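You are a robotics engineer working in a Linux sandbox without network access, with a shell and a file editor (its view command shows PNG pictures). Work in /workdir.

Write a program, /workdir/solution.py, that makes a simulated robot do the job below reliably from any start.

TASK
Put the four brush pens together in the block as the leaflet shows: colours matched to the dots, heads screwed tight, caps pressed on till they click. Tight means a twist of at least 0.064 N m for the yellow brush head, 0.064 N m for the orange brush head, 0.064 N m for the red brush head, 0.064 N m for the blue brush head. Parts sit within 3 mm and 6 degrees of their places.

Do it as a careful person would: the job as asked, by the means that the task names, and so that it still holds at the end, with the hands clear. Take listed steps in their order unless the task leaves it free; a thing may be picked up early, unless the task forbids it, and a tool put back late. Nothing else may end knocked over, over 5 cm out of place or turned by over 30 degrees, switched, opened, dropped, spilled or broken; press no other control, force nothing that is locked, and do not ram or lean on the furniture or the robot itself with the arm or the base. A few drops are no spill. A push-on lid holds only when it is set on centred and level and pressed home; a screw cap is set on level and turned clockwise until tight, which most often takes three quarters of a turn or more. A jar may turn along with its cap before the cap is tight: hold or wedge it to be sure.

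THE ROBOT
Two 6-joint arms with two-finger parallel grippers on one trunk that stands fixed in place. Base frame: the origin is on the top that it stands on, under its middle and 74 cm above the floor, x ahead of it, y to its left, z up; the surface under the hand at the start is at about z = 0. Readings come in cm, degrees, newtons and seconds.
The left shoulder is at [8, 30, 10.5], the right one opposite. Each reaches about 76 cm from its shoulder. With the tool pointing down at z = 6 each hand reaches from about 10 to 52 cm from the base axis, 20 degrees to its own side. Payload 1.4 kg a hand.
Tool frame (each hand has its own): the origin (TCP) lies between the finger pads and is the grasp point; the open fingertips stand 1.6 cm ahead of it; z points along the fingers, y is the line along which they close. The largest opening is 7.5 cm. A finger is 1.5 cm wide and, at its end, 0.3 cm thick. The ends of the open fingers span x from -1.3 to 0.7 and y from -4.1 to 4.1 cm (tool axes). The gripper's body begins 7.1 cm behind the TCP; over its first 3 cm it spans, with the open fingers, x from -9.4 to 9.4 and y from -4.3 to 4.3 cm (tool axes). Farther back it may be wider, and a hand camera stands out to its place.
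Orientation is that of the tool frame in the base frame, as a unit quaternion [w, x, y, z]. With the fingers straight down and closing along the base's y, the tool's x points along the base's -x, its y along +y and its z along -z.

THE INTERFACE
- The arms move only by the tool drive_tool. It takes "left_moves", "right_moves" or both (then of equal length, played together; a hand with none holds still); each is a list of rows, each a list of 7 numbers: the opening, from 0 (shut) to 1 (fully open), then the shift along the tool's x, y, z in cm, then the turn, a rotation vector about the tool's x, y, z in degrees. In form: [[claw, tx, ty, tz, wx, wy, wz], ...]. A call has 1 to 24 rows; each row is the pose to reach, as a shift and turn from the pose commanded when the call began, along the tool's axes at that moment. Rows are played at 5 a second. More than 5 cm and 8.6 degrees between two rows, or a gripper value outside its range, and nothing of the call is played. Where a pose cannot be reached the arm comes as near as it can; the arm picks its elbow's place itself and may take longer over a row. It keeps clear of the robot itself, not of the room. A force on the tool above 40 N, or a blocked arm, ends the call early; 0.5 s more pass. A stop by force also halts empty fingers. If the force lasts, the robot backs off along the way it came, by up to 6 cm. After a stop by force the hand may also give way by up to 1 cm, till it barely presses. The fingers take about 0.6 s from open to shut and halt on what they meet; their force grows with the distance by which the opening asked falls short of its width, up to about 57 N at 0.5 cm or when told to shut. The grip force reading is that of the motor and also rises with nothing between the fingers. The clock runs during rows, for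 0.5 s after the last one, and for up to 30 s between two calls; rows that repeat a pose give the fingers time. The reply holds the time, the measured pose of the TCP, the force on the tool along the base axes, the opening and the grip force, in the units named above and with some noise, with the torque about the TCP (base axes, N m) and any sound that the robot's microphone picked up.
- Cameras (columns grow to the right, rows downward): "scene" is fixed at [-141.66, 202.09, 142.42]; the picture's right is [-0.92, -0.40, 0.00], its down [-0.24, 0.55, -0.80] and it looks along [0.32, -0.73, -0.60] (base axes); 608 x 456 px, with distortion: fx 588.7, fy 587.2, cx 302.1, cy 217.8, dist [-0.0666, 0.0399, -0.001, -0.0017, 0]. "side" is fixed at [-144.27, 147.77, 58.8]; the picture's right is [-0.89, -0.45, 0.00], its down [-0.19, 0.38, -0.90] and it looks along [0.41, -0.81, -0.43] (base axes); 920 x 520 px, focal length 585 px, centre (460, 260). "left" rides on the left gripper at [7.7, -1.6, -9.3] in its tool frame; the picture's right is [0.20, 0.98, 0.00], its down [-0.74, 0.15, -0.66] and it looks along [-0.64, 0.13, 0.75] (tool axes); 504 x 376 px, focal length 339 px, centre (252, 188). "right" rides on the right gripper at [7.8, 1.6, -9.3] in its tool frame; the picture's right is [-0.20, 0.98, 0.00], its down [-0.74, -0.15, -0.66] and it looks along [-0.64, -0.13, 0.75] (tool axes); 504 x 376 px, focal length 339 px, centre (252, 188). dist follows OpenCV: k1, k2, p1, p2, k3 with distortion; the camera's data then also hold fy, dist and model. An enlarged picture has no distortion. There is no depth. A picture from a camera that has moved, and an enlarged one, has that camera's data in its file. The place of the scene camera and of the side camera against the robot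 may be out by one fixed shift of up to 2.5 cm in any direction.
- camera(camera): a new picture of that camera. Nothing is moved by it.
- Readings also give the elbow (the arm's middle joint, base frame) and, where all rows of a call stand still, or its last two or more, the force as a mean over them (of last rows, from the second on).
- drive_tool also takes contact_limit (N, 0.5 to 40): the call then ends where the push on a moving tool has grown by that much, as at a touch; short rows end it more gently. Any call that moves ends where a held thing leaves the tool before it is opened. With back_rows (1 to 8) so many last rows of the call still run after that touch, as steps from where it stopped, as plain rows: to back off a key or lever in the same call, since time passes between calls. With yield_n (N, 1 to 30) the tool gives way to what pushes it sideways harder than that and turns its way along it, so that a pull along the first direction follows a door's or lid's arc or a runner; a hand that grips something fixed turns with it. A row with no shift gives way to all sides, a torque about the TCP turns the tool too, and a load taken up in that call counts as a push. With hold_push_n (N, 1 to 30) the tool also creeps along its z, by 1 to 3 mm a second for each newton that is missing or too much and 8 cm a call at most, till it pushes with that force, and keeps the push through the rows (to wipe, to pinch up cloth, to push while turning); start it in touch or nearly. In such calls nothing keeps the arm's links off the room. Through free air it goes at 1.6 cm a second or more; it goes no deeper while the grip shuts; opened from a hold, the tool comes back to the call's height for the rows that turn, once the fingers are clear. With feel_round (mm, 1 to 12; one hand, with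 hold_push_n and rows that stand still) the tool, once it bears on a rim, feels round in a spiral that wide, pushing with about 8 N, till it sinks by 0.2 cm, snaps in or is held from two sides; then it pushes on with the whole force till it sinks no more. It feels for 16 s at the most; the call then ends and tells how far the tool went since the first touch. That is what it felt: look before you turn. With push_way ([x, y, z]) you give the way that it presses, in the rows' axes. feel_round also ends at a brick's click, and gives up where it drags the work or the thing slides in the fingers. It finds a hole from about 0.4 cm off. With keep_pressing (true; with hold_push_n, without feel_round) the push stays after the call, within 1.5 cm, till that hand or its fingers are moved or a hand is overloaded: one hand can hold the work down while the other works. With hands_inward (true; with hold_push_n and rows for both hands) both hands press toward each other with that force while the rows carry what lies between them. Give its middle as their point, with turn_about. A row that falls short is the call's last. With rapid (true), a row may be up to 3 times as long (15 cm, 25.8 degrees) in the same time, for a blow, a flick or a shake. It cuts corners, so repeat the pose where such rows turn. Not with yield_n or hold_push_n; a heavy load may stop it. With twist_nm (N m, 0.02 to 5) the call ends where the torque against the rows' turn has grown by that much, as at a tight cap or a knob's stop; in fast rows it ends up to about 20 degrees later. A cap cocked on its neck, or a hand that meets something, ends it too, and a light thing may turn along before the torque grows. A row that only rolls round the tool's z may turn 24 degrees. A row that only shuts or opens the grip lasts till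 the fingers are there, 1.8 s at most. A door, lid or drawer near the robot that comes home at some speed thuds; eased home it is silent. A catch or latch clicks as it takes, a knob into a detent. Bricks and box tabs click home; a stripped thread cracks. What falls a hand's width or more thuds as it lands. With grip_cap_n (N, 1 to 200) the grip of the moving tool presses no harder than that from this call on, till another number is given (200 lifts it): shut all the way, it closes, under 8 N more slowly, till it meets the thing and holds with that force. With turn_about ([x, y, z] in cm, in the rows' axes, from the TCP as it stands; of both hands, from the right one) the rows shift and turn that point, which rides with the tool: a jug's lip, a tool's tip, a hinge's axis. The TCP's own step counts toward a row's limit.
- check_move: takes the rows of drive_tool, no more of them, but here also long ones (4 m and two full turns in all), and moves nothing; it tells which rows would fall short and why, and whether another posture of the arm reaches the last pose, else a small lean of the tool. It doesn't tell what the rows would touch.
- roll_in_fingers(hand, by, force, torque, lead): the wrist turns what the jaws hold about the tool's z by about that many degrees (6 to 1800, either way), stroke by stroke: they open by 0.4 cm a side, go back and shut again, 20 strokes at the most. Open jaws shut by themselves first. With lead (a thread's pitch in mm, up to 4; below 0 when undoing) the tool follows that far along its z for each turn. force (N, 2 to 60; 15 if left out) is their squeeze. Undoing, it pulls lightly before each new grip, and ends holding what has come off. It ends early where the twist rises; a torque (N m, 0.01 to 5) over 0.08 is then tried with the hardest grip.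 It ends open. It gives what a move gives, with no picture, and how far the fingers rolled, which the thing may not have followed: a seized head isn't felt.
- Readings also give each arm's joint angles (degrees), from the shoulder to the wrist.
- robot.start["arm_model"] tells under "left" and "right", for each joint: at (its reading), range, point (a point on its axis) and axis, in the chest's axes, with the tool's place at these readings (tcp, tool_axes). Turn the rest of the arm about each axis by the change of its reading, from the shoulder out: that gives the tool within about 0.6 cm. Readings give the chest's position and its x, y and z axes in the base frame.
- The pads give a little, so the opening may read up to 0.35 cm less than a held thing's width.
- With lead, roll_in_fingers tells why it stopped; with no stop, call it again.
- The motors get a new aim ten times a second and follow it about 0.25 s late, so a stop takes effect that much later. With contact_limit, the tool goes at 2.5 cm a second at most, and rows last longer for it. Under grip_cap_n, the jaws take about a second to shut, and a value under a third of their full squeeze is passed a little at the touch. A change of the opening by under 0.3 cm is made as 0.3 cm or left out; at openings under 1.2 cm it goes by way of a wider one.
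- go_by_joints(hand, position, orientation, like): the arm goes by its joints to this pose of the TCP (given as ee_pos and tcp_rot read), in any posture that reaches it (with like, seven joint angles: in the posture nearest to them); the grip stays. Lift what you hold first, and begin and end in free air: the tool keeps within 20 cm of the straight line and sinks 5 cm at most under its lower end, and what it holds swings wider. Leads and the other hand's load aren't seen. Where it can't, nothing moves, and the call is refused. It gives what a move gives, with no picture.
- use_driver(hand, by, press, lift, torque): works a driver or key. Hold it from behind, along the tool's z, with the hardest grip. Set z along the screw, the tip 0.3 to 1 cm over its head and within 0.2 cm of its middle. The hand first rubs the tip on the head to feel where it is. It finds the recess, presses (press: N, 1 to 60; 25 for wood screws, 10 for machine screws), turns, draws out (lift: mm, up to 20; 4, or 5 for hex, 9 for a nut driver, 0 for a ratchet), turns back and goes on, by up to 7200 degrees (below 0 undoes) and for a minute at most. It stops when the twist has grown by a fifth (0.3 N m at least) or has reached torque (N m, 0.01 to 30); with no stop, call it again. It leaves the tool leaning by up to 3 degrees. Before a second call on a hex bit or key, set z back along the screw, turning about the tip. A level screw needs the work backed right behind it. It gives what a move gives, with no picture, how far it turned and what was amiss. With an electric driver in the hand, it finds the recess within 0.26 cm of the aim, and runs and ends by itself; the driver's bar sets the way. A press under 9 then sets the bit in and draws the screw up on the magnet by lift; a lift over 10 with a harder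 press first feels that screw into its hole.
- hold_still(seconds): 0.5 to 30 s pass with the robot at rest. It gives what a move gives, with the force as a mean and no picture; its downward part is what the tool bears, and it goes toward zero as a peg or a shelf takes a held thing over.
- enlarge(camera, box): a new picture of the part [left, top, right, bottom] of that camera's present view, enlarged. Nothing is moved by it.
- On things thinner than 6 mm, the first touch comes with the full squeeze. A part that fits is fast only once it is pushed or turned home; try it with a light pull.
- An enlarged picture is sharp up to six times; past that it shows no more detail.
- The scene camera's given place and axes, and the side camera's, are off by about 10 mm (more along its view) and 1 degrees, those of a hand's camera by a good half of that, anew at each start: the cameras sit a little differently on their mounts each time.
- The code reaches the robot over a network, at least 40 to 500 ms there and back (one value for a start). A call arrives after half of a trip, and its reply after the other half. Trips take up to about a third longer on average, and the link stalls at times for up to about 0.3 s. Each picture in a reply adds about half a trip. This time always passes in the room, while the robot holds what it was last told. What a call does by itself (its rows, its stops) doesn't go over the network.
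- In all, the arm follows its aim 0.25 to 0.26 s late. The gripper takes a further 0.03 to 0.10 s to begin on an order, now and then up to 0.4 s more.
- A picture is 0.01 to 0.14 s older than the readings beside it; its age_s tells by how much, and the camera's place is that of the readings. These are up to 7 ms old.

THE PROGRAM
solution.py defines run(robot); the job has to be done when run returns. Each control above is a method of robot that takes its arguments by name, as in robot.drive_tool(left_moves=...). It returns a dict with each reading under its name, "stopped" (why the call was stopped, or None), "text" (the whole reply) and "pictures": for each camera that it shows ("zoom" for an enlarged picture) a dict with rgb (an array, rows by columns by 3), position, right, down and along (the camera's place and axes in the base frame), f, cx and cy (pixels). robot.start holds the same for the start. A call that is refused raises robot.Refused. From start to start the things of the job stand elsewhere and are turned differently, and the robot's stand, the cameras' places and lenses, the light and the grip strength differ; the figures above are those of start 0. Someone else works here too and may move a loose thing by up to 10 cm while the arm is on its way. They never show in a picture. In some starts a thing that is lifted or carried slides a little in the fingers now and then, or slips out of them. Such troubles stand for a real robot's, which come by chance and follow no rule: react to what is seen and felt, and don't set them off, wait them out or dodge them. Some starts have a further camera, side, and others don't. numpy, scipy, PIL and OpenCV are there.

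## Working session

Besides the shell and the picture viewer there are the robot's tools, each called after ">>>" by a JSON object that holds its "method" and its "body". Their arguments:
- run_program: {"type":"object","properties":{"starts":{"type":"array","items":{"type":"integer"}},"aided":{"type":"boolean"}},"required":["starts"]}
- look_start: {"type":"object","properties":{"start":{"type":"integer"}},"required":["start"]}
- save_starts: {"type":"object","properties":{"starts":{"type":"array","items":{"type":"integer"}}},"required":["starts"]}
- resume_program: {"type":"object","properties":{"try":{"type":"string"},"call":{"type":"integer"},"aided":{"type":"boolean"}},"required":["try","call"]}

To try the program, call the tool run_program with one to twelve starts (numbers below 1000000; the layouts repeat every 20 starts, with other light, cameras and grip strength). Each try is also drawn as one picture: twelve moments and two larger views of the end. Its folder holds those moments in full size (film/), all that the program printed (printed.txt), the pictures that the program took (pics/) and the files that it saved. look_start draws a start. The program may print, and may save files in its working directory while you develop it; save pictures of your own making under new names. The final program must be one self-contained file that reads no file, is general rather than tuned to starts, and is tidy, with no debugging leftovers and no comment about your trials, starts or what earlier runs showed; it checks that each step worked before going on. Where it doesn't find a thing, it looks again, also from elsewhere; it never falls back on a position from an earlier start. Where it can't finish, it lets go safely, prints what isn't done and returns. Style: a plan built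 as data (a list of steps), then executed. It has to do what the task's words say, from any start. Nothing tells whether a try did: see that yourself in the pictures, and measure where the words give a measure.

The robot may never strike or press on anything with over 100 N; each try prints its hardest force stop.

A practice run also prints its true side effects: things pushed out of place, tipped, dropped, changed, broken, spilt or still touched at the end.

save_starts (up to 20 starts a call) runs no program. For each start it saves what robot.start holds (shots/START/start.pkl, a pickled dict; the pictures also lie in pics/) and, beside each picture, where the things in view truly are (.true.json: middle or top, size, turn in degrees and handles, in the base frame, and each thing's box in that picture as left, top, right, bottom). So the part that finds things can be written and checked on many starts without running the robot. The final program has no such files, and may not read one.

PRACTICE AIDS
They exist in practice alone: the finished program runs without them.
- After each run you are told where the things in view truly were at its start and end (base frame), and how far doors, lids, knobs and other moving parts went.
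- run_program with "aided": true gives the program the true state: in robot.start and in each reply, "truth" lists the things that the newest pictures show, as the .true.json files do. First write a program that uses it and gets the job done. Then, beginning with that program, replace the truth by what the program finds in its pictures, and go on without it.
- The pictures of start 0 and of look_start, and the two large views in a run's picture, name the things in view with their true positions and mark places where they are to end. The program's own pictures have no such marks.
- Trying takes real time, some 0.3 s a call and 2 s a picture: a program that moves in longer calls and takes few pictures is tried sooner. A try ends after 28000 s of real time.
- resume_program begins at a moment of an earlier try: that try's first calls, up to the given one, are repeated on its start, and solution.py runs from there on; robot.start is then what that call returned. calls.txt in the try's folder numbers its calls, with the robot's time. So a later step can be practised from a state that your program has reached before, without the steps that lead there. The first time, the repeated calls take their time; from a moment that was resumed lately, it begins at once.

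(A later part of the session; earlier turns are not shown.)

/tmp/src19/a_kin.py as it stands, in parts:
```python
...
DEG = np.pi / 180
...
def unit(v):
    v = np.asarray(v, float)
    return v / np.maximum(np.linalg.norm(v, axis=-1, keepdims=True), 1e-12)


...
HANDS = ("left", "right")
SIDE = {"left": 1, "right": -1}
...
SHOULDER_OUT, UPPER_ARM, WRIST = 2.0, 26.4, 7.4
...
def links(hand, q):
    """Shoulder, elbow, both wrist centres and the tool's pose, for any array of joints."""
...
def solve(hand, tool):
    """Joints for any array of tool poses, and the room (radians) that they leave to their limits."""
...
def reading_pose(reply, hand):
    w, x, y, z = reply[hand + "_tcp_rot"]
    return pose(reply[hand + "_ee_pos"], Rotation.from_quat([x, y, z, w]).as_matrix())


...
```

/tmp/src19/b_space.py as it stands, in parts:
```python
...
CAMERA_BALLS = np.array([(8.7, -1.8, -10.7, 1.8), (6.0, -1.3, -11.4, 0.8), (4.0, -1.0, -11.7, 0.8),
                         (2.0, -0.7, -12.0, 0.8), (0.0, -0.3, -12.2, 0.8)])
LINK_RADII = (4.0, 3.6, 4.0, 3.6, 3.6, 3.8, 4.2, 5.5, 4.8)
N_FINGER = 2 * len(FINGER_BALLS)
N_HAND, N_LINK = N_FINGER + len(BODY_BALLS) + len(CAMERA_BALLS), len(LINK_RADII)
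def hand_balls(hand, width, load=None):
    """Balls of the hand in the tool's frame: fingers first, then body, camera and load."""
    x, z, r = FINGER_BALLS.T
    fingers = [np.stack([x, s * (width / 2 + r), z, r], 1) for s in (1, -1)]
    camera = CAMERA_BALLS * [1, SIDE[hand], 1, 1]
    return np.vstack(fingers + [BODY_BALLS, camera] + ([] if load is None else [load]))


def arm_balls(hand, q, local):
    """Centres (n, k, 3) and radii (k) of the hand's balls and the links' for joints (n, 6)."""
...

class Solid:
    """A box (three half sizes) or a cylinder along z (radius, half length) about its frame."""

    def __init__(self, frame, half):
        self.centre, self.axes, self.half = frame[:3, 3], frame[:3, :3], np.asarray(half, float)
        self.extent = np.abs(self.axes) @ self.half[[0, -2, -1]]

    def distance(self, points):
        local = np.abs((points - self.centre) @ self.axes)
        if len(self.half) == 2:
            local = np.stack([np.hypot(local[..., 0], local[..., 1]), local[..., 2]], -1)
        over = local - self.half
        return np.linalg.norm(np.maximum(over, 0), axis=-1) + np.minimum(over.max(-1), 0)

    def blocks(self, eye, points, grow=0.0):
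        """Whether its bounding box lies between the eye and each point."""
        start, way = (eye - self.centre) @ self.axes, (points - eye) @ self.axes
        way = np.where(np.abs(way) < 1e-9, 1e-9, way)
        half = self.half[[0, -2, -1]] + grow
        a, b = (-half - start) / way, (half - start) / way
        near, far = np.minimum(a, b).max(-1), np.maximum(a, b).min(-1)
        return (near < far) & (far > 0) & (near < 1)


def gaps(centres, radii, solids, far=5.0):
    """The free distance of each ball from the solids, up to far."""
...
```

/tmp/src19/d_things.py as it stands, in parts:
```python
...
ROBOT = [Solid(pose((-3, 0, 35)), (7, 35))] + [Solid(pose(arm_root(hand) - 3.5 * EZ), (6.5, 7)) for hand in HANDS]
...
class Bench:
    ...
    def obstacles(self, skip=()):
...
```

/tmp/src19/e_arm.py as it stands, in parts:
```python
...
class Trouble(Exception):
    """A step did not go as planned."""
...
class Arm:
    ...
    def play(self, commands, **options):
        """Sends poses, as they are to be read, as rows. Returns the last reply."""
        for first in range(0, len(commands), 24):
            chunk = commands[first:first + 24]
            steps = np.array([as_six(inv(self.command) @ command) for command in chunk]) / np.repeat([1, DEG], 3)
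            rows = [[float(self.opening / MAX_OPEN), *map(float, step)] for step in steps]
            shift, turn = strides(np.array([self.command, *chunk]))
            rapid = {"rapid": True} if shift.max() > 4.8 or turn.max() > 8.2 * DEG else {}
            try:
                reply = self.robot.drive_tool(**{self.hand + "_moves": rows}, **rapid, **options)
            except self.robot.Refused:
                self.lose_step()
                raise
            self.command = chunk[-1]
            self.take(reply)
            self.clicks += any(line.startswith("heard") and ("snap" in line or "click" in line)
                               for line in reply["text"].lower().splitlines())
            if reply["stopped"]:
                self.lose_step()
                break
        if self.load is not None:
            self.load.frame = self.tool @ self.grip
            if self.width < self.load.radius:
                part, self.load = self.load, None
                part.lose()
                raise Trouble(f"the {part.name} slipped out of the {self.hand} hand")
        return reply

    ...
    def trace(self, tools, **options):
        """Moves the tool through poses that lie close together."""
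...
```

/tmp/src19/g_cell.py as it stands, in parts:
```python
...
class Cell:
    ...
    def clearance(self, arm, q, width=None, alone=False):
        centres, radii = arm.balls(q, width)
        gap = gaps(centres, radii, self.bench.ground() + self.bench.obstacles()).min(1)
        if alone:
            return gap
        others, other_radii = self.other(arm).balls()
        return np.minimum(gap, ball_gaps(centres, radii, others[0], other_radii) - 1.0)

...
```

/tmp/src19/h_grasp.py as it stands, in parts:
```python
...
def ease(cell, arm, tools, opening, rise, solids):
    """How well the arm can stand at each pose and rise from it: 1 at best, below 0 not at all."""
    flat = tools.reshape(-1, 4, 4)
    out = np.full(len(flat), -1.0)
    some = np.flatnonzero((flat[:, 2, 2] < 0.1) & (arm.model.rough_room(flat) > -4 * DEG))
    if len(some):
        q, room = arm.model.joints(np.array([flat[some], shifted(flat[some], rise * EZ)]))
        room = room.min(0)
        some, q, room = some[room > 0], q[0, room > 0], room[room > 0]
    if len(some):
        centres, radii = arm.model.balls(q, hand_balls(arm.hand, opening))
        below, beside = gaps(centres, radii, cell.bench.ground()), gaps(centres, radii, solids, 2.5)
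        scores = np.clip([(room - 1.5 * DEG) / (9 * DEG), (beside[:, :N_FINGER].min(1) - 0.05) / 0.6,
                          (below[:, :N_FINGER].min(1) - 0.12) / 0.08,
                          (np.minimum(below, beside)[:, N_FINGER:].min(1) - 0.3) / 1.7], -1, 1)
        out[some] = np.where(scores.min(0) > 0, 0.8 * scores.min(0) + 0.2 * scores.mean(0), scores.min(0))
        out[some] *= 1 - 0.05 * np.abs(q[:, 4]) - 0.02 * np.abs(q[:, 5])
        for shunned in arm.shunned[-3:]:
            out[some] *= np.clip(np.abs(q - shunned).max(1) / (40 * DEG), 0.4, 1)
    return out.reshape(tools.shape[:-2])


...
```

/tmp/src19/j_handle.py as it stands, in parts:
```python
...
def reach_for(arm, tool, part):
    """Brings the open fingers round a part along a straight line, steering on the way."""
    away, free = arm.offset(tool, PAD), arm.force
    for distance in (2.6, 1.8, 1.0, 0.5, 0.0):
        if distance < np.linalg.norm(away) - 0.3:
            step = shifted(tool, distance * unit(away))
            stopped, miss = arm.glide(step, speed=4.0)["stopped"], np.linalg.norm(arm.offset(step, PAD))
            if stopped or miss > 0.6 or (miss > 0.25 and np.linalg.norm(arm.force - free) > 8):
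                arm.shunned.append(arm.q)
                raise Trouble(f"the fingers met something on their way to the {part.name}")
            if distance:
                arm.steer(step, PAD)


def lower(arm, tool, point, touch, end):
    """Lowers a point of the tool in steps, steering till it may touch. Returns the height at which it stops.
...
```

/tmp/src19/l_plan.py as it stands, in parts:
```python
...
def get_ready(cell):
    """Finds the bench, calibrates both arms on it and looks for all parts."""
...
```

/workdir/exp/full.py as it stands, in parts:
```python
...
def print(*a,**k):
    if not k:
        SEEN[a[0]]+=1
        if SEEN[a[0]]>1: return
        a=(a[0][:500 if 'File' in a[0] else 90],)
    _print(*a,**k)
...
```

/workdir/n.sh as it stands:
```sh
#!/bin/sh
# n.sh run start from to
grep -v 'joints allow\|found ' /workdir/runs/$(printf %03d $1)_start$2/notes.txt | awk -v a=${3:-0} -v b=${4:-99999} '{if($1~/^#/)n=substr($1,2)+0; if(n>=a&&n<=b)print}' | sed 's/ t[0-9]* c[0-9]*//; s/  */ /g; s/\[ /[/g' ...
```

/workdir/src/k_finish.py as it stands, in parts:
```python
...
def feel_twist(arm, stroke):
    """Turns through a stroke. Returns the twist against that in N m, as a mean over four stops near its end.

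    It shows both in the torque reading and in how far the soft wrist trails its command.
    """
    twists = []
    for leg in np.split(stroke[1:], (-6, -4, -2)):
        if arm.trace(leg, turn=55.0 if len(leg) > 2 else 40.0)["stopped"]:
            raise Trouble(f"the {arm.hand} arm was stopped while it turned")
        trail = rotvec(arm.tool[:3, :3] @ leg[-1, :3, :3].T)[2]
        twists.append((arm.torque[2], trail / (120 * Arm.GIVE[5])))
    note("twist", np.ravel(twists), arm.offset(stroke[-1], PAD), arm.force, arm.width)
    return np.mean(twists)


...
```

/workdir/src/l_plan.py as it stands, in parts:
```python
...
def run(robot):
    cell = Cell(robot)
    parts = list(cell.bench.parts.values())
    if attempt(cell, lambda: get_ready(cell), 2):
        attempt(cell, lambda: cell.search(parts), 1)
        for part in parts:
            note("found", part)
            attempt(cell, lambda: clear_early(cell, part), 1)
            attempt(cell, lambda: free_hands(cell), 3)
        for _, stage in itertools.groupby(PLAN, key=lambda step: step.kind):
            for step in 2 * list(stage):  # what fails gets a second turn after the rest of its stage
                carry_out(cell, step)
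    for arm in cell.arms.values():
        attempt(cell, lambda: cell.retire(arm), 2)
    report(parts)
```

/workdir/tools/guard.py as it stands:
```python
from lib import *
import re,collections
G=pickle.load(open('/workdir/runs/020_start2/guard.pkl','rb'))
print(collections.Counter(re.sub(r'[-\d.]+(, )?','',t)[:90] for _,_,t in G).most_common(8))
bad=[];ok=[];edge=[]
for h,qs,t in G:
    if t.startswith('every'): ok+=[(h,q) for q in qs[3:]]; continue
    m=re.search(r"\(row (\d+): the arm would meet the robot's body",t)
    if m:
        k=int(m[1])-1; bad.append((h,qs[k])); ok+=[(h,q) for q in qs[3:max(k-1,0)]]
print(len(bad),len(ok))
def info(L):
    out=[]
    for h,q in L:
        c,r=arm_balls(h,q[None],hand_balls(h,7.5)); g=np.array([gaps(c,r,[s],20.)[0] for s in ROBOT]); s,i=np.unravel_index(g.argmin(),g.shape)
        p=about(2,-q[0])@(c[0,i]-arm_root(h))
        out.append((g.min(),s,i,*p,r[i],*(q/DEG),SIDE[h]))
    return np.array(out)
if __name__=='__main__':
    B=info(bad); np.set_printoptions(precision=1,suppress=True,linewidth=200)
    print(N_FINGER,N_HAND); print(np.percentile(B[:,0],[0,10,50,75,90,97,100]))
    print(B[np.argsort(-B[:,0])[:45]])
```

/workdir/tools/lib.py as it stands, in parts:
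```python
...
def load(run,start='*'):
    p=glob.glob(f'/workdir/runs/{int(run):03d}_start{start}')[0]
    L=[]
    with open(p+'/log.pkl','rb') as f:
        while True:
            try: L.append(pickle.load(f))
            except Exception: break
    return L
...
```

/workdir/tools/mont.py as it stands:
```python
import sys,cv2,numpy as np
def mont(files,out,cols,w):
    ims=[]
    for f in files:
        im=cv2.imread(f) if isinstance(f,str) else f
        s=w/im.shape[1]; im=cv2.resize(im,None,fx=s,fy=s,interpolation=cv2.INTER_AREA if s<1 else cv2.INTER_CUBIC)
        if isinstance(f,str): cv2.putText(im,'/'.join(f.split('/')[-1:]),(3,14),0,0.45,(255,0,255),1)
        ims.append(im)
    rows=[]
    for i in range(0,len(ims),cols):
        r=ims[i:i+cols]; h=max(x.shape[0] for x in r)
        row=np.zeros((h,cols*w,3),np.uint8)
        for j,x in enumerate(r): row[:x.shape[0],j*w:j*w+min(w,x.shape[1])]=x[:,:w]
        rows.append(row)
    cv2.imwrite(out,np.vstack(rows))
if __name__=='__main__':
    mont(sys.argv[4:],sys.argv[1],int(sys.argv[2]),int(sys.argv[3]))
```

```bash
cd /workdir && python3 - <<'E'
def sub(f,a,b):
    s=open('src/'+f).read(); assert s.count(a)==1,(f,a,s.count(a)); open('src/'+f,'w').write(s.replace(a,b))
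sub('b_space.py','''class Solid:
''','''def fold_gap(hand, q):
    """The free distance between the hand's camera and its own upper arm, for joints (n, 6)."""
    shoulder, elbow, _, _, tool = links(hand, q)
    x, y, z, radius = CAMERA_BALLS[0]
    camera, along = (tool @ (x, y * SIDE[hand], z, 1))[:, :3] - shoulder, unit(elbow - shoulder)
    nearest = along * (camera * along).sum(1, keepdims=True).clip(0, UPPER_ARM)
    return np.linalg.norm(camera - nearest, axis=1) - radius - UPPER_ARM_RADIUS


class Solid:
''')
sub('b_space.py','LINK_RADII = (4.0, 3.6, 4.0, 3.6, 3.6, 3.8, 4.2, 5.5, 4.8)\n','LINK_RADII, UPPER_ARM_RADIUS = (4.0, 3.6, 4.0, 3.6, 3.6, 3.8, 4.2, 5.5, 4.8), 3.3\n')
sub('g_cell.py','''self.bench.obstacles()).min(1)
        if alone:''','''self.bench.obstacles()).min(1)
        gap = np.minimum(gap, fold_gap(arm.hand, q))
        if alone:''')
sub('h_grasp.py','''        scores = np.clip([(room - 1.5 * DEG) / (9 * DEG), (beside[:, :N_FINGER].min(1) - 0.05) / 0.6,
                          (below[:, :N_FINGER].min(1) - 0.12) / 0.08,
                          (np.minimum(below, beside)[:, N_FINGER:].min(1) - 0.3) / 1.7], -1, 1)
''','''        body = np.minimum(np.minimum(below, beside)[:, N_FINGER:].min(1), fold_gap(arm.hand, q))
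        scores = np.clip([(room - 1.5 * DEG) / (9 * DEG), (beside[:, :N_FINGER].min(1) - 0.05) / 0.6,
                          (below[:, :N_FINGER].min(1) - 0.12) / 0.08, (body - 0.3) / 1.7], -1, 1)
''')
sub('e_arm.py','''        """Sends poses, as they are to be read, as rows. Returns the last reply."""
''','''        """Sends poses, as they are to be read, as rows. Returns the last reply.

        A row that falls short, or an arm that leans on something, counts as a stop.
        """
''')
sub('e_arm.py','''            self.clicks += any(line.startswith("heard") and ("snap" in line or "click" in line)
                               for line in reply["text"].lower().splitlines())
''','''            lines = reply["text"].lower().splitlines()
            self.clicks += any(line.startswith("heard") and ("snap" in line or "click" in line) for line in lines)
            hindered = [line for line in lines if self.hand in line and ("out of reach" in line or "leant on" in line)]
            if hindered:
                self.shunned.append(self.q)
                reply = {**reply, "stopped": reply["stopped"] or hindered[0]}
''')
sub('k_finish.py','''        if arm.trace(leg, turn=55.0 if len(leg) > 2 else 40.0)["stopped"]:
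            raise Trouble(f"the {arm.hand} arm was stopped while it turned")
''','''        stopped = arm.trace(leg, turn=55.0 if len(leg) > 2 else 40.0)["stopped"]
        if stopped:
            raise Trouble(f"the {arm.hand} arm was stopped while it turned: {stopped}")
''')
sub('j_handle.py','''                raise Trouble(f"the fingers met something on their way to the {part.name}")
''','''                raise Trouble(f"the fingers did not get to the {part.name}: {stopped or 'they met something'}")
''')
sub('l_plan.py','lambda: get_ready(cell), 2)','lambda: get_ready(cell), 3)')
E
./final.sh; grep -h "while it turned" -B4 runs/01[5-8]_start*/notes.txt | cut -c1-220 | head -30
cd tools && python3 - <<'E' | tail -n +3
from guard import *
for name,S in (('bad',bad),('ok',ok)):
    g=np.concatenate([fold_gap(h,np.array([q for k,q in S if k==h])) for h in HANDS]); print(name,np.histogram(g,[-9,0,.3,1,2,99])[0])
print(fold_gap('left',np.zeros((0,6))))
E
cd .. && ./b.sh full; df -h /workdir | tail -1
```

```text
unused numpy
unused __len__
local follow {'lead'}
local cost {'q'}
local novelty {'sight'}
attrs set() False 2357
undefined {'s', 'front', 'dot', 'x', 'hand', 'hole', 'z', 'radius', 'centre', 'colour', 'peg', 'kind', 'top', 'slots', 'half', 'count', 'back', 'i', 'y'}
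#996 t1819 c108 stroke 3.33 0.23 1
#1002 t1830 c108 twist [0.26 0.34 0.21 0.25 0.17 0.21 0.32 0.38] [-0.14  0.01  0.07] [1.9 2.3 4.3] 2.04
#1003 t1832 c108 stroke 3.44 0.25 2
#1009 t1845 c108 TEXT drive_tool stopped in row 3 (right hand): the held thing left the tool; the commanded pose is now the measured one
#1010 t1846 c108 TROUBLE the right arm was stopped while it turned
bad [ 53  14  84  40 150]
ok [    7    29   151   642 15267]
[]
/dev/vda        252G  6.6G   75G   9% /
```

>>> {"method": "run_program", "body": {"starts": [102,51,39,106,63,64,70,74], "aided": true}}

```text
start 102: the program ran to its end; ended at 2500 s after 1470 calls; force stops 0; side effects: none; picture: runs/021_start102/film.png
truly, at the start (base frame, cm): yellow pen barrel middle [44.6, 30.0, 5.6], turned -95.0 degrees; yellow ink cartridge middle [40.2, -25.4, 5.9], turned -95.0 degrees; orange pen barrel middle [43.8, 19.6, 5.6], turned -95.0 degrees; orange ink cartridge middle [39.4, -35.8, 5.9], turned -95.0 degrees; red pen barrel middle [45.0, 35.2, 5.6], turned -95.0 degrees; red ink cartridge middle [40.6, -20.2, 5.9], turned -95.0 degrees; blue pen barrel middle [44.2, 24.8, 5.6], turned -95.0 degrees; blue ink cartridge middle [39.8, -30.6, 5.9], turned -95.0 degrees; yellow brush head middle [38.2, 31.2, 1.9], turned 130.0 degrees; yellow brush cap middle [27.8, -29.6, 2.8], turned -95.0 degrees; orange brush head middle [26.0, 41.9, 1.9], turned 97.0 degrees; orange brush cap middle [24.4, -26.4, 1.9], turned -17.0 degrees; red brush head middle [25.6, -9.4, 1.9], turned 33.0 degrees; blue brush head middle [39.7, 38.1, 1.9], turned -38.0 degrees; blue brush cap middle [24.4, -36.6, 1.9], turned 124.0 degrees; pen block middle [34.2, 0.3, 2.9], turned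 -95.0 degrees
truly, at the end (base frame, cm): yellow pen barrel middle [35.6, 8.7, 6.4], turned -95.0 degrees; orange pen barrel middle [35.1, 3.1, 6.4], turned -95.0 degrees; red pen barrel middle [34.7, -2.5, 6.4], turned -95.0 degrees; blue pen barrel middle [34.2, -8.1, 6.4], turned 175.0 degrees; yellow brush head middle [35.6, 8.7, 13.0], turned 41.0 degrees; yellow brush cap middle [35.6, 8.7, 14.8], turned -22.0 degrees; orange brush head middle [35.1, 3.1, 13.0], turned 85.0 degrees; orange brush cap middle [35.1, 3.1, 14.8], turned 117.0 degrees; red brush head middle [34.7, -2.5, 13.0], turned 71.0 degrees; red brush cap middle [34.7, -2.5, 14.8], turned 114.0 degrees; blue brush head middle [34.2, -8.1, 13.0], turned 99.0 degrees; blue brush cap middle [34.2, -8.1, 14.8], turned 65.0 degrees; grooved upright middle [40.7, 56.6, -12.6], turned -95.0 degrees; pen block middle [34.3, 0.3, 2.9], turned -95.0 degrees; framing board middle [38.6, 30.1, -19.0], turned -95.0 degrees; brown mailer front wall middle [26.6, -23.1, -20.3], turned to 0.0 degrees (shut 90.0, open 0.0)
truly, parts that move: brown mailer front wall turns from 90 (shut) to 0 (open) degrees: 0 at the start, 0 to 0 on the way, 0 at the end
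Setback: not found: orange head
Setback: the yellow barrel does not go in
Barrels: yellow home, orange home, red home, blue home
Cartridges: yellow home, orange home, red home, blue home
Heads: yellow tight at 0.18 N m, orange tight at 0.17 N m, red tight at 0.13 N m, blue tig
Caps: yellow clicked, orange clicked, red clicked, blue clicked
All four pens are put together.

start 51: the program ran to its end; ended at 2240 s after 1358 calls; force stops 0; side effects: none; picture: runs/021_start51/film.png
truly, at the start (base frame, cm): yellow pen barrel middle [39.6, 45.2, 5.6], turned -87.0 degrees; yellow ink cartridge middle [42.2, -10.4, 5.9], turned -87.0 degrees; orange pen barrel middle [40.1, 34.8, 5.6], turned -87.0 degrees; orange ink cartridge middle [42.7, -20.8, 5.9], turned -87.0 degrees; red pen barrel middle [39.4, 50.3, 5.6], turned -87.0 degrees; red ink cartridge middle [42.0, -5.2, 5.9], turned -87.0 degrees; blue pen barrel middle [39.9, 40.0, 5.6], turned -87.0 degrees; blue ink cartridge middle [42.5, -15.6, 5.9], turned -87.0 degrees; yellow brush head middle [31.7, 45.1, 1.9], turned -13.0 degrees; yellow brush cap middle [28.2, -22.3, 1.9], turned -51.0 degrees; orange brush head middle [44.7, 44.3, 1.9], turned 163.0 degrees; orange brush cap middle [26.5, -13.4, 1.9], turned 178.0 degrees; red brush head middle [23.8, 16.7, 1.9], turned -21.0 degrees; red brush cap middle [19.8, 19.0, 1.9], turned 126.0 degrees; blue brush head middle [24.4, 54.2, 1.9], turned 77.0 degrees; blue brush cap middle [21.6, -21.0, 1.9], turned -108.0 degrees
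truly, at the end (base frame, cm): yellow pen barrel middle [33.3, 22.9, 6.4], turned -87.0 degrees; yellow ink cartridge middle [33.3, 22.9, 7.3], turned -55.0 degrees; orange pen barrel middle [33.6, 17.3, 6.4], turned -88.0 degrees; red pen barrel middle [33.8, 11.7, 6.4], turned -87.0 degrees; red ink cartridge middle [33.8, 11.7, 7.3], turned -55.0 degrees; blue pen barrel middle [34.1, 6.1, 6.4], turned -87.0 degrees; yellow brush head middle [33.3, 22.9, 13.0], turned 17.0 degrees; yellow brush cap middle [33.3, 22.9, 14.8], turned -130.0 degrees; orange brush head middle [33.6, 17.3, 13.0], turned 74.0 degrees; orange brush cap middle [33.6, 17.3, 14.8], turned 123.0 degrees; red brush head middle [33.8, 11.7, 13.0], turned 92.0 degrees; red brush cap middle [33.8, 11.7, 14.8], turned 100.0 degrees; blue brush head middle [34.1, 6.1, 13.0], turned 92.0 degrees; blue brush cap middle [34.1, 6.1, 14.8], turned 83.0 degrees; pen block middle [33.1, 14.4, 2.9], turned -87.0 degrees; pen board middle [33.1, 14.4, 2.2], turned -87.0 degrees
Setback: the yellow cap is no longer where it was
Setback: the right arm was stopped on its way: right hand out of reach, approached as far 
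Barrels: yellow home, orange home, red home, blue home
Cartridges: yellow home, orange home, red home, blue home
Heads: yellow tight at 0.20 N m, orange tight at 0.18 N m, red tight at 0.20 N m, blue tig
Caps: yellow clicked, orange clicked, red clicked, blue clicked
All four pens are put together.

start 39: the program ran to its end; ended at 2263 s after 1333 calls; force stops 0; side effects: none; picture: runs/021_start39/film.png
truly, at the start (base frame, cm): yellow pen barrel middle [37.5, 27.7, 5.6], turned -84.0 degrees; yellow ink cartridge middle [43.5, -27.5, 5.9], turned -84.0 degrees; orange pen barrel middle [38.6, 17.4, 5.6], turned -84.0 degrees; orange ink cartridge middle [44.6, -37.9, 5.9], turned -84.0 degrees; red pen barrel middle [36.9, 32.9, 5.6], turned -84.0 degrees; red ink cartridge middle [42.9, -22.4, 5.9], turned -84.0 degrees; blue pen barrel middle [38.0, 22.6, 5.6], turned -84.0 degrees; blue ink cartridge middle [44.1, -32.7, 5.9], turned -84.0 degrees; yellow brush head middle [19.5, 25.0, 1.9], turned 132.0 degrees; yellow brush cap middle [29.9, -39.7, 1.9], turned 101.0 degrees; orange brush head middle [15.8, 32.0, 1.9], turned 171.0 degrees; orange brush cap middle [31.6, -28.8, 2.8], turned -84.0 degrees; red brush head middle [31.6, 15.9, 1.9], turned -109.0 degrees; red brush cap middle [49.1, -28.6, 1.9], turned -152.0 degrees; blue brush head middle [32.6, 33.9, 1.9], turned 161.0 degrees; pen block middle [32.8, -3.4, 2.9], turned -84.0 degrees
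truly, at the end (base frame, cm): yellow pen barrel middle [32.5, 5.1, 6.4], turned -174.0 degrees; yellow ink cartridge middle [32.5, 5.0, 7.3], turned -10.0 degrees; orange pen barrel middle [33.1, -0.5, 6.4], turned -174.0 degrees; red pen barrel middle [33.7, -6.1, 6.4], turned -174.0 degrees; red ink cartridge middle [33.7, -6.1, 7.3], turned -66.0 degrees; blue pen barrel middle [34.3, -11.6, 6.4], turned -174.0 degrees; blue ink cartridge middle [34.3, -11.6, 7.3], turned -51.0 degrees; yellow brush head middle [32.5, 5.1, 13.0], turned 6.0 degrees; yellow brush cap middle [32.5, 5.1, 14.8], turned 127.0 degrees; orange brush head middle [33.1, -0.5, 13.0], turned 35.0 degrees; orange brush cap middle [33.1, -0.5, 14.8], turned -26.0 degrees; red brush head middle [33.7, -6.1, 13.0], turned 96.0 degrees; red brush cap middle [33.7, -6.1, 14.8], turned 64.0 degrees; blue brush head middle [34.3, -11.6, 13.0], turned 87.0 degrees; blue brush cap middle [34.3, -11.6, 14.8], turned 95.0 degrees; pen block middle [32.8, -3.4, 2.9], turned -84.0 degrees
Barrels: yellow home, orange home, red home, blue home
Cartridges: yellow home, orange home, red home, blue home
Heads: yellow tight at 0.15 N m, orange tight at 0.14 N m, red tight at 0.14 N m, blue tig
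Caps: yellow clicked, orange clicked, red clicked, blue clicked
All four pens are put together.

start 106: the program ran to its end; ended at 2374 s after 1401 calls; force stops 0; side effects: none; picture: runs/021_start106/film.png
truly, at the start (base frame, cm): yellow pen barrel middle [38.5, 39.7, 5.6], turned -88.0 degrees; yellow ink cartridge middle [40.5, -15.9, 5.9], turned -88.0 degrees; orange pen barrel middle [38.9, 29.3, 5.6], turned -88.0 degrees; orange ink cartridge middle [40.9, -26.3, 5.9], turned -88.0 degrees; red pen barrel middle [38.4, 44.9, 5.6], turned -88.0 degrees; red ink cartridge middle [40.4, -10.7, 5.9], turned -88.0 degrees; blue pen barrel middle [38.7, 34.5, 5.6], turned -88.0 degrees; blue ink cartridge middle [40.7, -21.1, 5.9], turned -88.0 degrees; yellow brush head middle [21.3, 14.9, 1.9], turned 140.0 degrees; yellow brush cap middle [27.4, -19.3, 1.9], turned 152.0 degrees; orange brush head middle [38.7, 23.5, 1.9], turned -87.0 degrees; orange brush cap middle [20.4, -17.4, 1.9], turned 10.0 degrees; red brush head middle [29.1, 41.0, 1.9], turned -21.0 degrees; red brush cap middle [26.5, -37.0, 1.0], turned 73.0 degrees; blue brush head middle [19.3, 46.1, 1.9], turned -129.0 degrees; blue brush cap middle [22.2, -27.5, 1.9], turned -132.0 degrees
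truly, at the end (base frame, cm): yellow pen barrel middle [31.9, 17.4, 6.4], turned -88.0 degrees; yellow ink cartridge middle [31.9, 17.4, 7.3], turned -41.0 degrees; orange pen barrel middle [32.2, 11.8, 6.4], turned -88.0 degrees; orange ink cartridge middle [32.2, 11.8, 7.3], turned -12.0 degrees; red pen barrel middle [32.3, 6.3, 6.4], turned -88.0 degrees; red ink cartridge middle [32.3, 6.3, 7.3], turned -42.0 degrees; blue pen barrel middle [32.5, 0.6, 6.4], turned -178.0 degrees; blue ink cartridge middle [32.5, 0.6, 7.3], turned -86.0 degrees; yellow brush head middle [31.9, 17.4, 13.0], turned -47.0 degrees; yellow brush cap middle [31.9, 17.4, 14.8], turned 122.0 degrees; orange brush head middle [32.2, 11.8, 13.0], turned 107.0 degrees; orange brush cap middle [32.2, 11.8, 14.8], turned 120.0 degrees; red brush head middle [32.3, 6.3, 13.0], turned 106.0 degrees; red brush cap middle [32.3, 6.3, 14.8], turned -175.0 degrees; blue brush head middle [32.5, 0.6, 13.0], turned 110.0 degrees; blue brush cap middle [32.5, 0.6, 14.8], turned 77.0 degrees
Setback: the right arm was stopped on its way: right hand out of reach, approached as far 
Setback: the fingers did not get to the blue cap: left hand out of reach, approached as fa
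Barrels: yellow home, orange home, red home, blue home
Cartridges: yellow home, orange home, red home, blue home
Heads: yellow tight at 0.14 N m, orange tight at 0.17 N m, red tight at 0.19 N m, blue tig
Caps: yellow clicked, orange clicked, red clicked, blue clicked
All four pens are put together.

start 63: the program ran to its end; ended at 2049 s after 1304 calls; force stops 0; side effects: none; picture: runs/021_start63/film.png
truly, at the start (base frame, cm): yellow pen barrel middle [40.9, 20.8, 5.6], turned -91.0 degrees; yellow ink cartridge middle [39.7, -34.7, 5.9], turned -91.0 degrees; orange pen barrel middle [40.7, 10.4, 5.6], turned -91.0 degrees; orange ink cartridge middle [39.5, -45.1, 5.9], turned -91.0 degrees; red pen barrel middle [41.0, 26.0, 5.6], turned -91.0 degrees; red ink cartridge middle [39.8, -29.5, 5.9], turned -91.0 degrees; blue pen barrel middle [40.8, 15.6, 5.6], turned -91.0 degrees; blue ink cartridge middle [39.6, -39.9, 5.9], turned -91.0 degrees; yellow brush head middle [23.6, -14.3, 1.9], turned 31.0 degrees; yellow brush cap middle [22.5, -42.2, 1.9], turned -101.0 degrees; orange brush head middle [34.0, 35.8, 1.0], turned 66.0 degrees; red brush head middle [39.4, -21.6, 1.9], turned -84.0 degrees; red brush cap middle [23.5, -3.6, 1.9], turned -158.0 degrees; blue brush head middle [34.9, 16.6, 1.9], turned 27.0 degrees; blue brush cap middle [21.1, -37.9, 1.9], turned 102.0 degrees; pen block middle [32.2, -9.4, 2.9], turned -91.0 degrees
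truly, at the end (base frame, cm): yellow pen barrel middle [33.1, -1.0, 6.4], turned -91.0 degrees; orange pen barrel middle [32.9, -6.6, 6.4], turned 179.0 degrees; red pen barrel middle [32.8, -12.2, 6.4], turned 179.0 degrees; red ink cartridge middle [32.8, -12.2, 7.3], turned -73.0 degrees; blue pen barrel middle [32.6, -17.8, 6.4], turned 179.0 degrees; yellow brush head middle [33.1, -1.0, 13.0], turned 74.0 degrees; orange brush head middle [32.9, -6.6, 13.0], turned -5.0 degrees; orange brush cap middle [32.9, -6.6, 14.8], turned 131.0 degrees; red brush head middle [32.8, -12.2, 13.0], turned 59.0 degrees; red brush cap middle [32.8, -12.2, 14.8], turned 118.0 degrees; blue brush head middle [32.6, -17.8, 13.0], turned 179.0 degrees; blue brush cap middle [32.6, -17.8, 14.8], turned 120.0 degrees; pen block middle [32.2, -9.4, 2.9], turned -91.0 degrees; pen board middle [32.2, -9.4, 2.2], turned -91.0 degrees
Barrels: yellow home, orange home, red home, blue home
Cartridges: yellow home, orange home, red home, blue home
Heads: yellow tight at 0.20 N m, orange tight at 0.16 N m, red tight at 0.19 N m, blue tig
Caps: yellow clicked, orange clicked, red clicked, blue clicked
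All four pens are put together.

start 64: the program ran to its end; ended at 2376 s after 1296 calls; force stops 0; side effects: none; picture: runs/021_start64/film.png
truly, at the start (base frame, cm): yellow pen barrel middle [42.0, 38.6, 5.6], turned -93.0 degrees; yellow ink cartridge middle [39.4, -16.9, 5.9], turned -93.0 degrees; orange pen barrel middle [41.5, 28.2, 5.6], turned -93.0 degrees; orange ink cartridge middle [38.9, -27.3, 5.9], turned -93.0 degrees; red pen barrel middle [42.3, 43.8, 5.6], turned -93.0 degrees; red ink cartridge middle [39.6, -11.7, 5.9], turned -93.0 degrees; blue pen barrel middle [41.8, 33.4, 5.6], turned -93.0 degrees; blue ink cartridge middle [39.1, -22.1, 5.9], turned -93.0 degrees; yellow brush head middle [22.3, 39.9, 1.9], turned 35.0 degrees; yellow brush cap middle [24.3, -19.6, 1.9], turned 100.0 degrees; orange brush head middle [25.0, 30.8, 1.9], turned 73.0 degrees; orange brush cap middle [18.3, -26.8, 1.9], turned 55.0 degrees; red brush head middle [36.0, 45.3, 1.9], turned -83.0 degrees; red brush cap middle [22.9, -12.1, 1.9], turned -177.0 degrees; blue brush head middle [21.1, 7.6, 1.9], turned -83.0 degrees; blue brush cap middle [25.8, -25.5, 1.9], turned 128.0 degrees
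truly, at the end (base frame, cm): yellow pen barrel middle [33.6, 17.0, 6.4], turned -94.0 degrees; yellow ink cartridge middle [33.6, 17.0, 7.3], turned -105.0 degrees; orange pen barrel middle [33.3, 11.4, 6.4], turned -93.0 degrees; orange ink cartridge middle [33.3, 11.4, 7.3], turned -14.0 degrees; red pen barrel middle [33.0, 5.8, 6.4], turned -93.0 degrees; red ink cartridge middle [33.0, 5.8, 7.3], turned -44.0 degrees; blue pen barrel middle [32.8, 0.2, 6.4], turned 176.0 degrees; blue ink cartridge middle [32.8, 0.2, 7.3], turned -31.0 degrees; yellow brush head middle [33.6, 17.0, 13.0], turned 87.0 degrees; yellow brush cap middle [33.6, 17.0, 14.8], turned 117.0 degrees; orange brush head middle [33.3, 11.4, 13.0], turned 88.0 degrees; orange brush cap middle [33.3, 11.4, 14.8], turned 120.0 degrees; red brush head middle [33.0, 5.8, 13.0], turned 138.0 degrees; red brush cap middle [33.0, 5.8, 14.8], turned 117.0 degrees; blue brush head middle [32.8, 0.2, 13.0], turned 42.0 degrees; blue brush cap middle [32.8, 0.2, 14.8], turned 60.0 degrees
Setback: the fingers did not get to the yellow cartridge: they met something
Barrels: yellow home, orange home, red home, blue home
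Cartridges: yellow home, orange home, red home, blue home
Heads: yellow tight at 0.21 N m, orange tight at 0.16 N m, red tight at 0.18 N m, blue tig
Caps: yellow clicked, orange clicked, red clicked, blue clicked
All four pens are put together.

start 70: the program ran to its end; ended at 2210 s after 1451 calls; force stops 0; side effects: none; picture: runs/021_start70/film.png
truly, at the start (base frame, cm): yellow pen barrel middle [35.8, 36.1, 5.6], turned -87.0 degrees; yellow ink cartridge middle [39.1, -19.4, 5.9], turned -87.0 degrees; orange pen barrel middle [36.4, 25.8, 5.6], turned -87.0 degrees; orange ink cartridge middle [39.8, -29.7, 5.9], turned -87.0 degrees; red pen barrel middle [35.5, 41.3, 5.6], turned -87.0 degrees; red ink cartridge middle [38.8, -14.2, 5.9], turned -87.0 degrees; blue pen barrel middle [36.1, 31.0, 5.6], turned -87.0 degrees; blue ink cartridge middle [39.4, -24.5, 5.9], turned -87.0 degrees; yellow brush head middle [32.2, 32.2, 1.9], turned 4.0 degrees; yellow brush cap middle [25.4, -27.1, 1.9], turned 24.0 degrees; orange brush head middle [20.5, 42.6, 1.9], turned -176.0 degrees; orange brush cap middle [19.1, -28.5, 1.9], turned -53.0 degrees; red brush head middle [15.1, 23.2, 1.9], turned 178.0 degrees; red brush cap middle [19.9, 18.8, 1.9], turned 64.0 degrees; blue brush head middle [41.6, 40.2, 1.9], turned 45.0 degrees; blue brush cap middle [25.7, -31.7, 1.9], turned -54.0 degrees
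truly, at the end (base frame, cm): yellow pen barrel middle [29.8, 13.8, 6.4], turned -87.0 degrees; orange pen barrel middle [30.1, 8.2, 6.4], turned -177.0 degrees; orange ink cartridge middle [30.1, 8.2, 7.3], turned 31.0 degrees; red pen barrel middle [30.5, 2.6, 6.4], turned -177.0 degrees; blue pen barrel middle [30.8, -3.0, 6.4], turned -177.0 degrees; blue ink cartridge middle [30.8, -3.0, 7.3], turned -20.0 degrees; yellow brush head middle [29.8, 13.8, 13.0], turned 74.0 degrees; yellow brush cap middle [29.8, 13.8, 14.8], turned 112.0 degrees; orange brush head middle [30.1, 8.2, 13.0], turned 2.0 degrees; orange brush cap middle [30.1, 8.2, 14.8], turned 93.0 degrees; red brush head middle [30.5, 2.6, 13.0], turned 94.0 degrees; red brush cap middle [30.5, 2.6, 14.8], turned 26.0 degrees; blue brush head middle [30.8, -3.0, 13.0], turned 47.0 degrees; blue brush cap middle [30.8, -3.0, 14.8], turned 167.0 degrees; pen block middle [29.7, 5.3, 2.9], turned -87.0 degrees; pen board middle [29.7, 5.3, 2.2], turned -87.0 degrees
Setback: the right arm was stopped on its way: right hand out of reach, approached as far 
Barrels: yellow home, orange home, red home, blue home
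Cartridges: yellow home, orange home, red home, blue home
Heads: yellow tight at 0.24 N m, orange tight at 0.20 N m, red tight at 0.25 N m, blue tig
Caps: yellow clicked, orange clicked, red clicked, blue clicked
All four pens are put together.

start 74: the program ran to its end; ended at 2079 s after 1347 calls; force stops 0; side effects: none; picture: runs/021_start74/film.png
truly, at the start (base frame, cm): yellow pen barrel middle [39.9, 35.9, 5.6], turned -88.0 degrees; yellow ink cartridge middle [41.8, -19.7, 5.9], turned -88.0 degrees; orange pen barrel middle [40.2, 25.5, 5.6], turned -88.0 degrees; orange ink cartridge middle [42.1, -30.1, 5.9], turned -88.0 degrees; red pen barrel middle [39.7, 41.1, 5.6], turned -88.0 degrees; red ink cartridge middle [41.6, -14.5, 5.9], turned -88.0 degrees; blue pen barrel middle [40.0, 30.7, 5.6], turned -88.0 degrees; blue ink cartridge middle [42.0, -24.9, 5.9], turned -88.0 degrees; yellow brush head middle [20.8, 8.5, 1.9], turned -32.0 degrees; orange brush head middle [21.8, 25.1, 1.9], turned -122.0 degrees; orange brush cap middle [23.6, -30.2, 1.9], turned 107.0 degrees; red brush head middle [23.1, 33.6, 1.9], turned -115.0 degrees; red brush cap middle [40.1, 16.5, 1.9], turned -116.0 degrees; blue brush head middle [18.8, 37.5, 1.9], turned 15.0 degrees; pen block middle [32.9, 5.2, 2.9], turned -88.0 degrees; pen board middle [32.9, 5.2, 2.2], turned -88.0 degrees
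truly, at the end (base frame, cm): yellow pen barrel middle [33.2, 13.7, 6.4], turned -89.0 degrees; yellow ink cartridge middle [33.2, 13.7, 7.3], turned -28.0 degrees; orange pen barrel middle [33.5, 8.1, 6.4], turned -88.0 degrees; orange ink cartridge middle [33.5, 8.0, 7.3], turned -14.0 degrees; red pen barrel middle [33.6, 2.4, 6.4], turned -89.0 degrees; red ink cartridge middle [33.6, 2.4, 7.3], turned -88.0 degrees; blue pen barrel middle [33.8, -3.1, 6.4], turned -178.0 degrees; blue ink cartridge middle [33.8, -3.1, 7.3], turned -73.0 degrees; yellow brush head middle [33.2, 13.7, 13.0], turned 92.0 degrees; yellow brush cap middle [33.2, 13.7, 14.8], turned 121.0 degrees; orange brush head middle [33.5, 8.1, 13.0], turned 121.0 degrees; orange brush cap middle [33.5, 8.1, 14.8], turned 122.0 degrees; red brush head middle [33.6, 2.4, 13.0], turned 106.0 degrees; red brush cap middle [33.6, 2.4, 14.8], turned 100.0 degrees; blue brush head middle [33.8, -3.1, 13.0], turned 92.0 degrees; blue brush cap middle [33.8, -3.1, 14.8], turned 63.0 degrees
truly, parts that move: brown mailer right outer wall turns from 90 (shut) to 0 (open) degrees: -0 at the start, -0 to -0 on the way, -0 at the end; brown mailer right inner wall turns from 90 (shut) to 0 (open) degrees: 0 at the start, 0 to 0 on the way, 0 at the end
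Setback: the yellow cap is no longer where it was
Barrels: yellow home, orange home, red home, blue home
Cartridges: yellow home, orange home, red home, blue home
Heads: yellow tight at 0.20 N m, orange tight at 0.20 N m, red tight at 0.22 N m, blue tig
Caps: yellow clicked, orange clicked, red clicked, blue clicked
All four pens are put together.
```

```bash
cd /workdir; grep "TEXT" runs/021_start*/notes.txt | grep -v "heard: snap$" | sed 's/runs.021_//; s/notes.txt://; s/approached as far as the arm can//' | cut -c1-230; echo; n=$(grep "TROUBLE" runs/021_start64/notes.txt | head -1 | sed 's/#\([0-9]*\).*/\1/'); ./n.sh 21 64 $((n-12)) $((n+22)); echo; grep -h TROUBLE runs/021_start102/notes.txt | cut -c1-120; cd tools; python3 - <<E
from lib import *
np.set_printoptions(precision=1,suppress=True,linewidth=200)
for st in (51,106,70):
    L=load(21,st)
    for i,(n,k,r) in enumerate(L):
        if 'out of reach' in r.get('text',''):
            h=[h for h in HANDS if h+'_moves' in k][0]; T=reading_pose(r,h); q=solve(h,T)[0]; o=[]
            for w in (r[h+'_grip_width'],7.5):
                c,rr=arm_balls(h,q[None],hand_balls(h,w)); g=gaps(c,rr,ROBOT,20.)[0]; j=g.argmin(); o+=[round(g.min(),1),j,c[0,j]]
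            print(st,i,h,T[:3,3],q/DEG,r[h+'_grip_width'],*o,fold_gap(h,q[None]),r[h+'_wrist_force'])
L=load(21,64)
for i in range($n-8,$n+3):
    n,k,r=L[i]
    if 'right_ee_pos' in r: print(i,n,list(k)[:1],r['right_ee_pos'],r['right_wrist_force'],r.get('right_mean force'),r['right_grip_width'])
E
```

```text
start106/#1315 t2231 c123 TEXT drive_tool right hand out of reach, : row 12 (row 12: the arm would meet the robot's body; short by 0.3 cm and 1.0 degrees)
start106/#1330 t2257 c125 TEXT drive_tool left hand out of reach, : row 1 (row 1: the arm would meet the robot's body; short by 0.6 cm and 0.0 degrees)
start51/#1288 t2126 c111 TEXT drive_tool right hand out of reach, : row 5 (row 5: the arm would meet the robot's body; short by 0.5 cm and 5.0 degrees)
start70/#277 t404 c49 TEXT drive_tool right hand out of reach, : row 10 (row 10: the arm would meet the other arm; short by 2.4 cm and 4.0 degrees)
start70/#829 t1257 c88 TEXT drive_tool right hand out of reach, : row 1 (row 1: the arm can't take that pose from this posture; short by 0.0 cm and 3.0 degrees)

#180 push [-0.05 -0.03 0.61] 0.30 -1.76 [0.2 0.5 1. ] 1.75
#181 push [-0.04 -0.01 0.28] 0.33 -2.10 [-0.4 0.2 0.3] 1.75
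#182 push [-0.06 -0.04 0.14] 0.14 -1.65 [-0.4 0. 3.7] 1.75
#185 released yellow barrel T[0. 0. 0.] y-93 t0/0
#187 placed yellow barrel err[-0.01 0.04 0.01] tilt0 0.88 161 [0.07 0.01 0.57]
#187 STATE
#187 STEP yellow cartridge None
#187 plan yellow cartridge 1.00 [('left', 0.92)]
#192 TROUBLE the fingers did not get to the yellow cartridge: they met something
#197 inspect try yellow cartridge 0.82 124
#197 sureness 4.00
#197 inspect yellow cartridge err[-0.04 -0.05 -0.04] tilt0 0.82 124
#197 plan yellow cartridge 0.99 [('right', 0.86)]
#200 poor look right 0.00 0 0.00 0
#200 block? 0.00 0 0.00 0 0.00 [0. 0. 0. 0. 0. 0.]
#206 grip yellow cartridge 1.08 [-0.51 -0.16 0.23] [0.05 0.03 -0.02] 60.00
#213 poor look right 0.00 0 0.00 0
#213 block? 0.00 0 0.00 0 0.00 [0. 0. 0. 0. 0. 0.]
#214 pen yellow barrel 0.97 77 [0.01 -0.01 -0. -0.04 0.05 0.04]
#214 gauge yellow cartridge 0.90 185 0.58 [-0. -0.02 0.03 -0.18 -0.51 -0. ]
#214 sureness 4.00
#214 line up yellow cartridge err[-0.03 0.01 0.08] tilt1 [0.21 -0.05 0.21 0.49 0.11 -0.24] 0.70

#103 t223 c41 TROUBLE not found: orange head
#298 t499 c63 TROUBLE the yellow barrel does not go in
51 1288 right [ 21.  -21.2   5.9] [ 73.2 -28.2 150.4  57.7 -28.7  81. ] 3.56 3.2 60 [ 10.9 -20.4   9.7] 1.7 27 [  9.6 -21.4   7. ] [12.6] [0.2, -0.5, 0.7]
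106 1315 right [ 22.1 -26.8   5.8] [ 56.5 -26.5 149.7  61.6 -28.1  79.1] 3.61 2.4 60 [ 12.9 -22.7   9.9] 0.8 27 [ 11.2 -23.4   7.3] [12.2] [0.3, 0.5, 1.4]
106 1330 left [ 21.5 -26.9   4.5] [-79.3  51.1  56.2  35.8  23.9  30.5] 3.56 2.8 84 [10.2  7.8 27.1] 2.1 52 [ 15.5 -28.    9.5] [29.] [0.0, 2.9, 0.4]
70 277 right [30.9 -3.2 19.7] [ 48.9 -18.9 120.9  21.2  -9.3 -20.6] 2.81 10.4 85 [  3.1 -33.3  29.2] 10.4 85 [  3.1 -33.3  29.2] [19.2] [-0.3, -0.8, -0.1]
70 829 right [29.9  3.1 12.6] [ 49.5  32.7  61.7  82.5  -2.6 -66.1] 3.62 9.7 85 [ 14.2 -20.3  27.2] 9.7 85 [ 14.2 -20.3  27.2] [22.1] [1.8, 0.9, 0.8]
184 drive_tool ['left_moves'] [26.86, 1.27, 15.9] [-1.3, -0.8, -0.2] [-1.69, -0.62, -0.37] 7.51
185 drive_tool ['left_moves'] [26.86, 1.27, 15.9] [-1.5, -0.9, -0.4] None 7.51
188 drive_tool ['right_moves'] [25.0, -38.01, 20.96] [0.5, 0.4, -1.4] None 7.51
189 drive_tool ['left_moves'] [24.97, -38.03, 20.96] [0.0, 1.0, -0.9] None 7.51
191 drive_tool ['left_moves'] [24.97, -38.03, 20.96] [-0.8, -1.1, -0.2] None 7.51
192 drive_tool ['left_moves'] [24.97, -38.03, 20.96] [-0.1, 0.2, -1.1] None 7.51
193 drive_tool ['left_moves'] [24.97, -38.03, 20.96] [-0.1, -0.1, -1.3] None 7.51
194 drive_tool ['right_moves'] [39.49, -23.1, 14.71] [-0.9, 0.9, -1.2] None 7.51
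```

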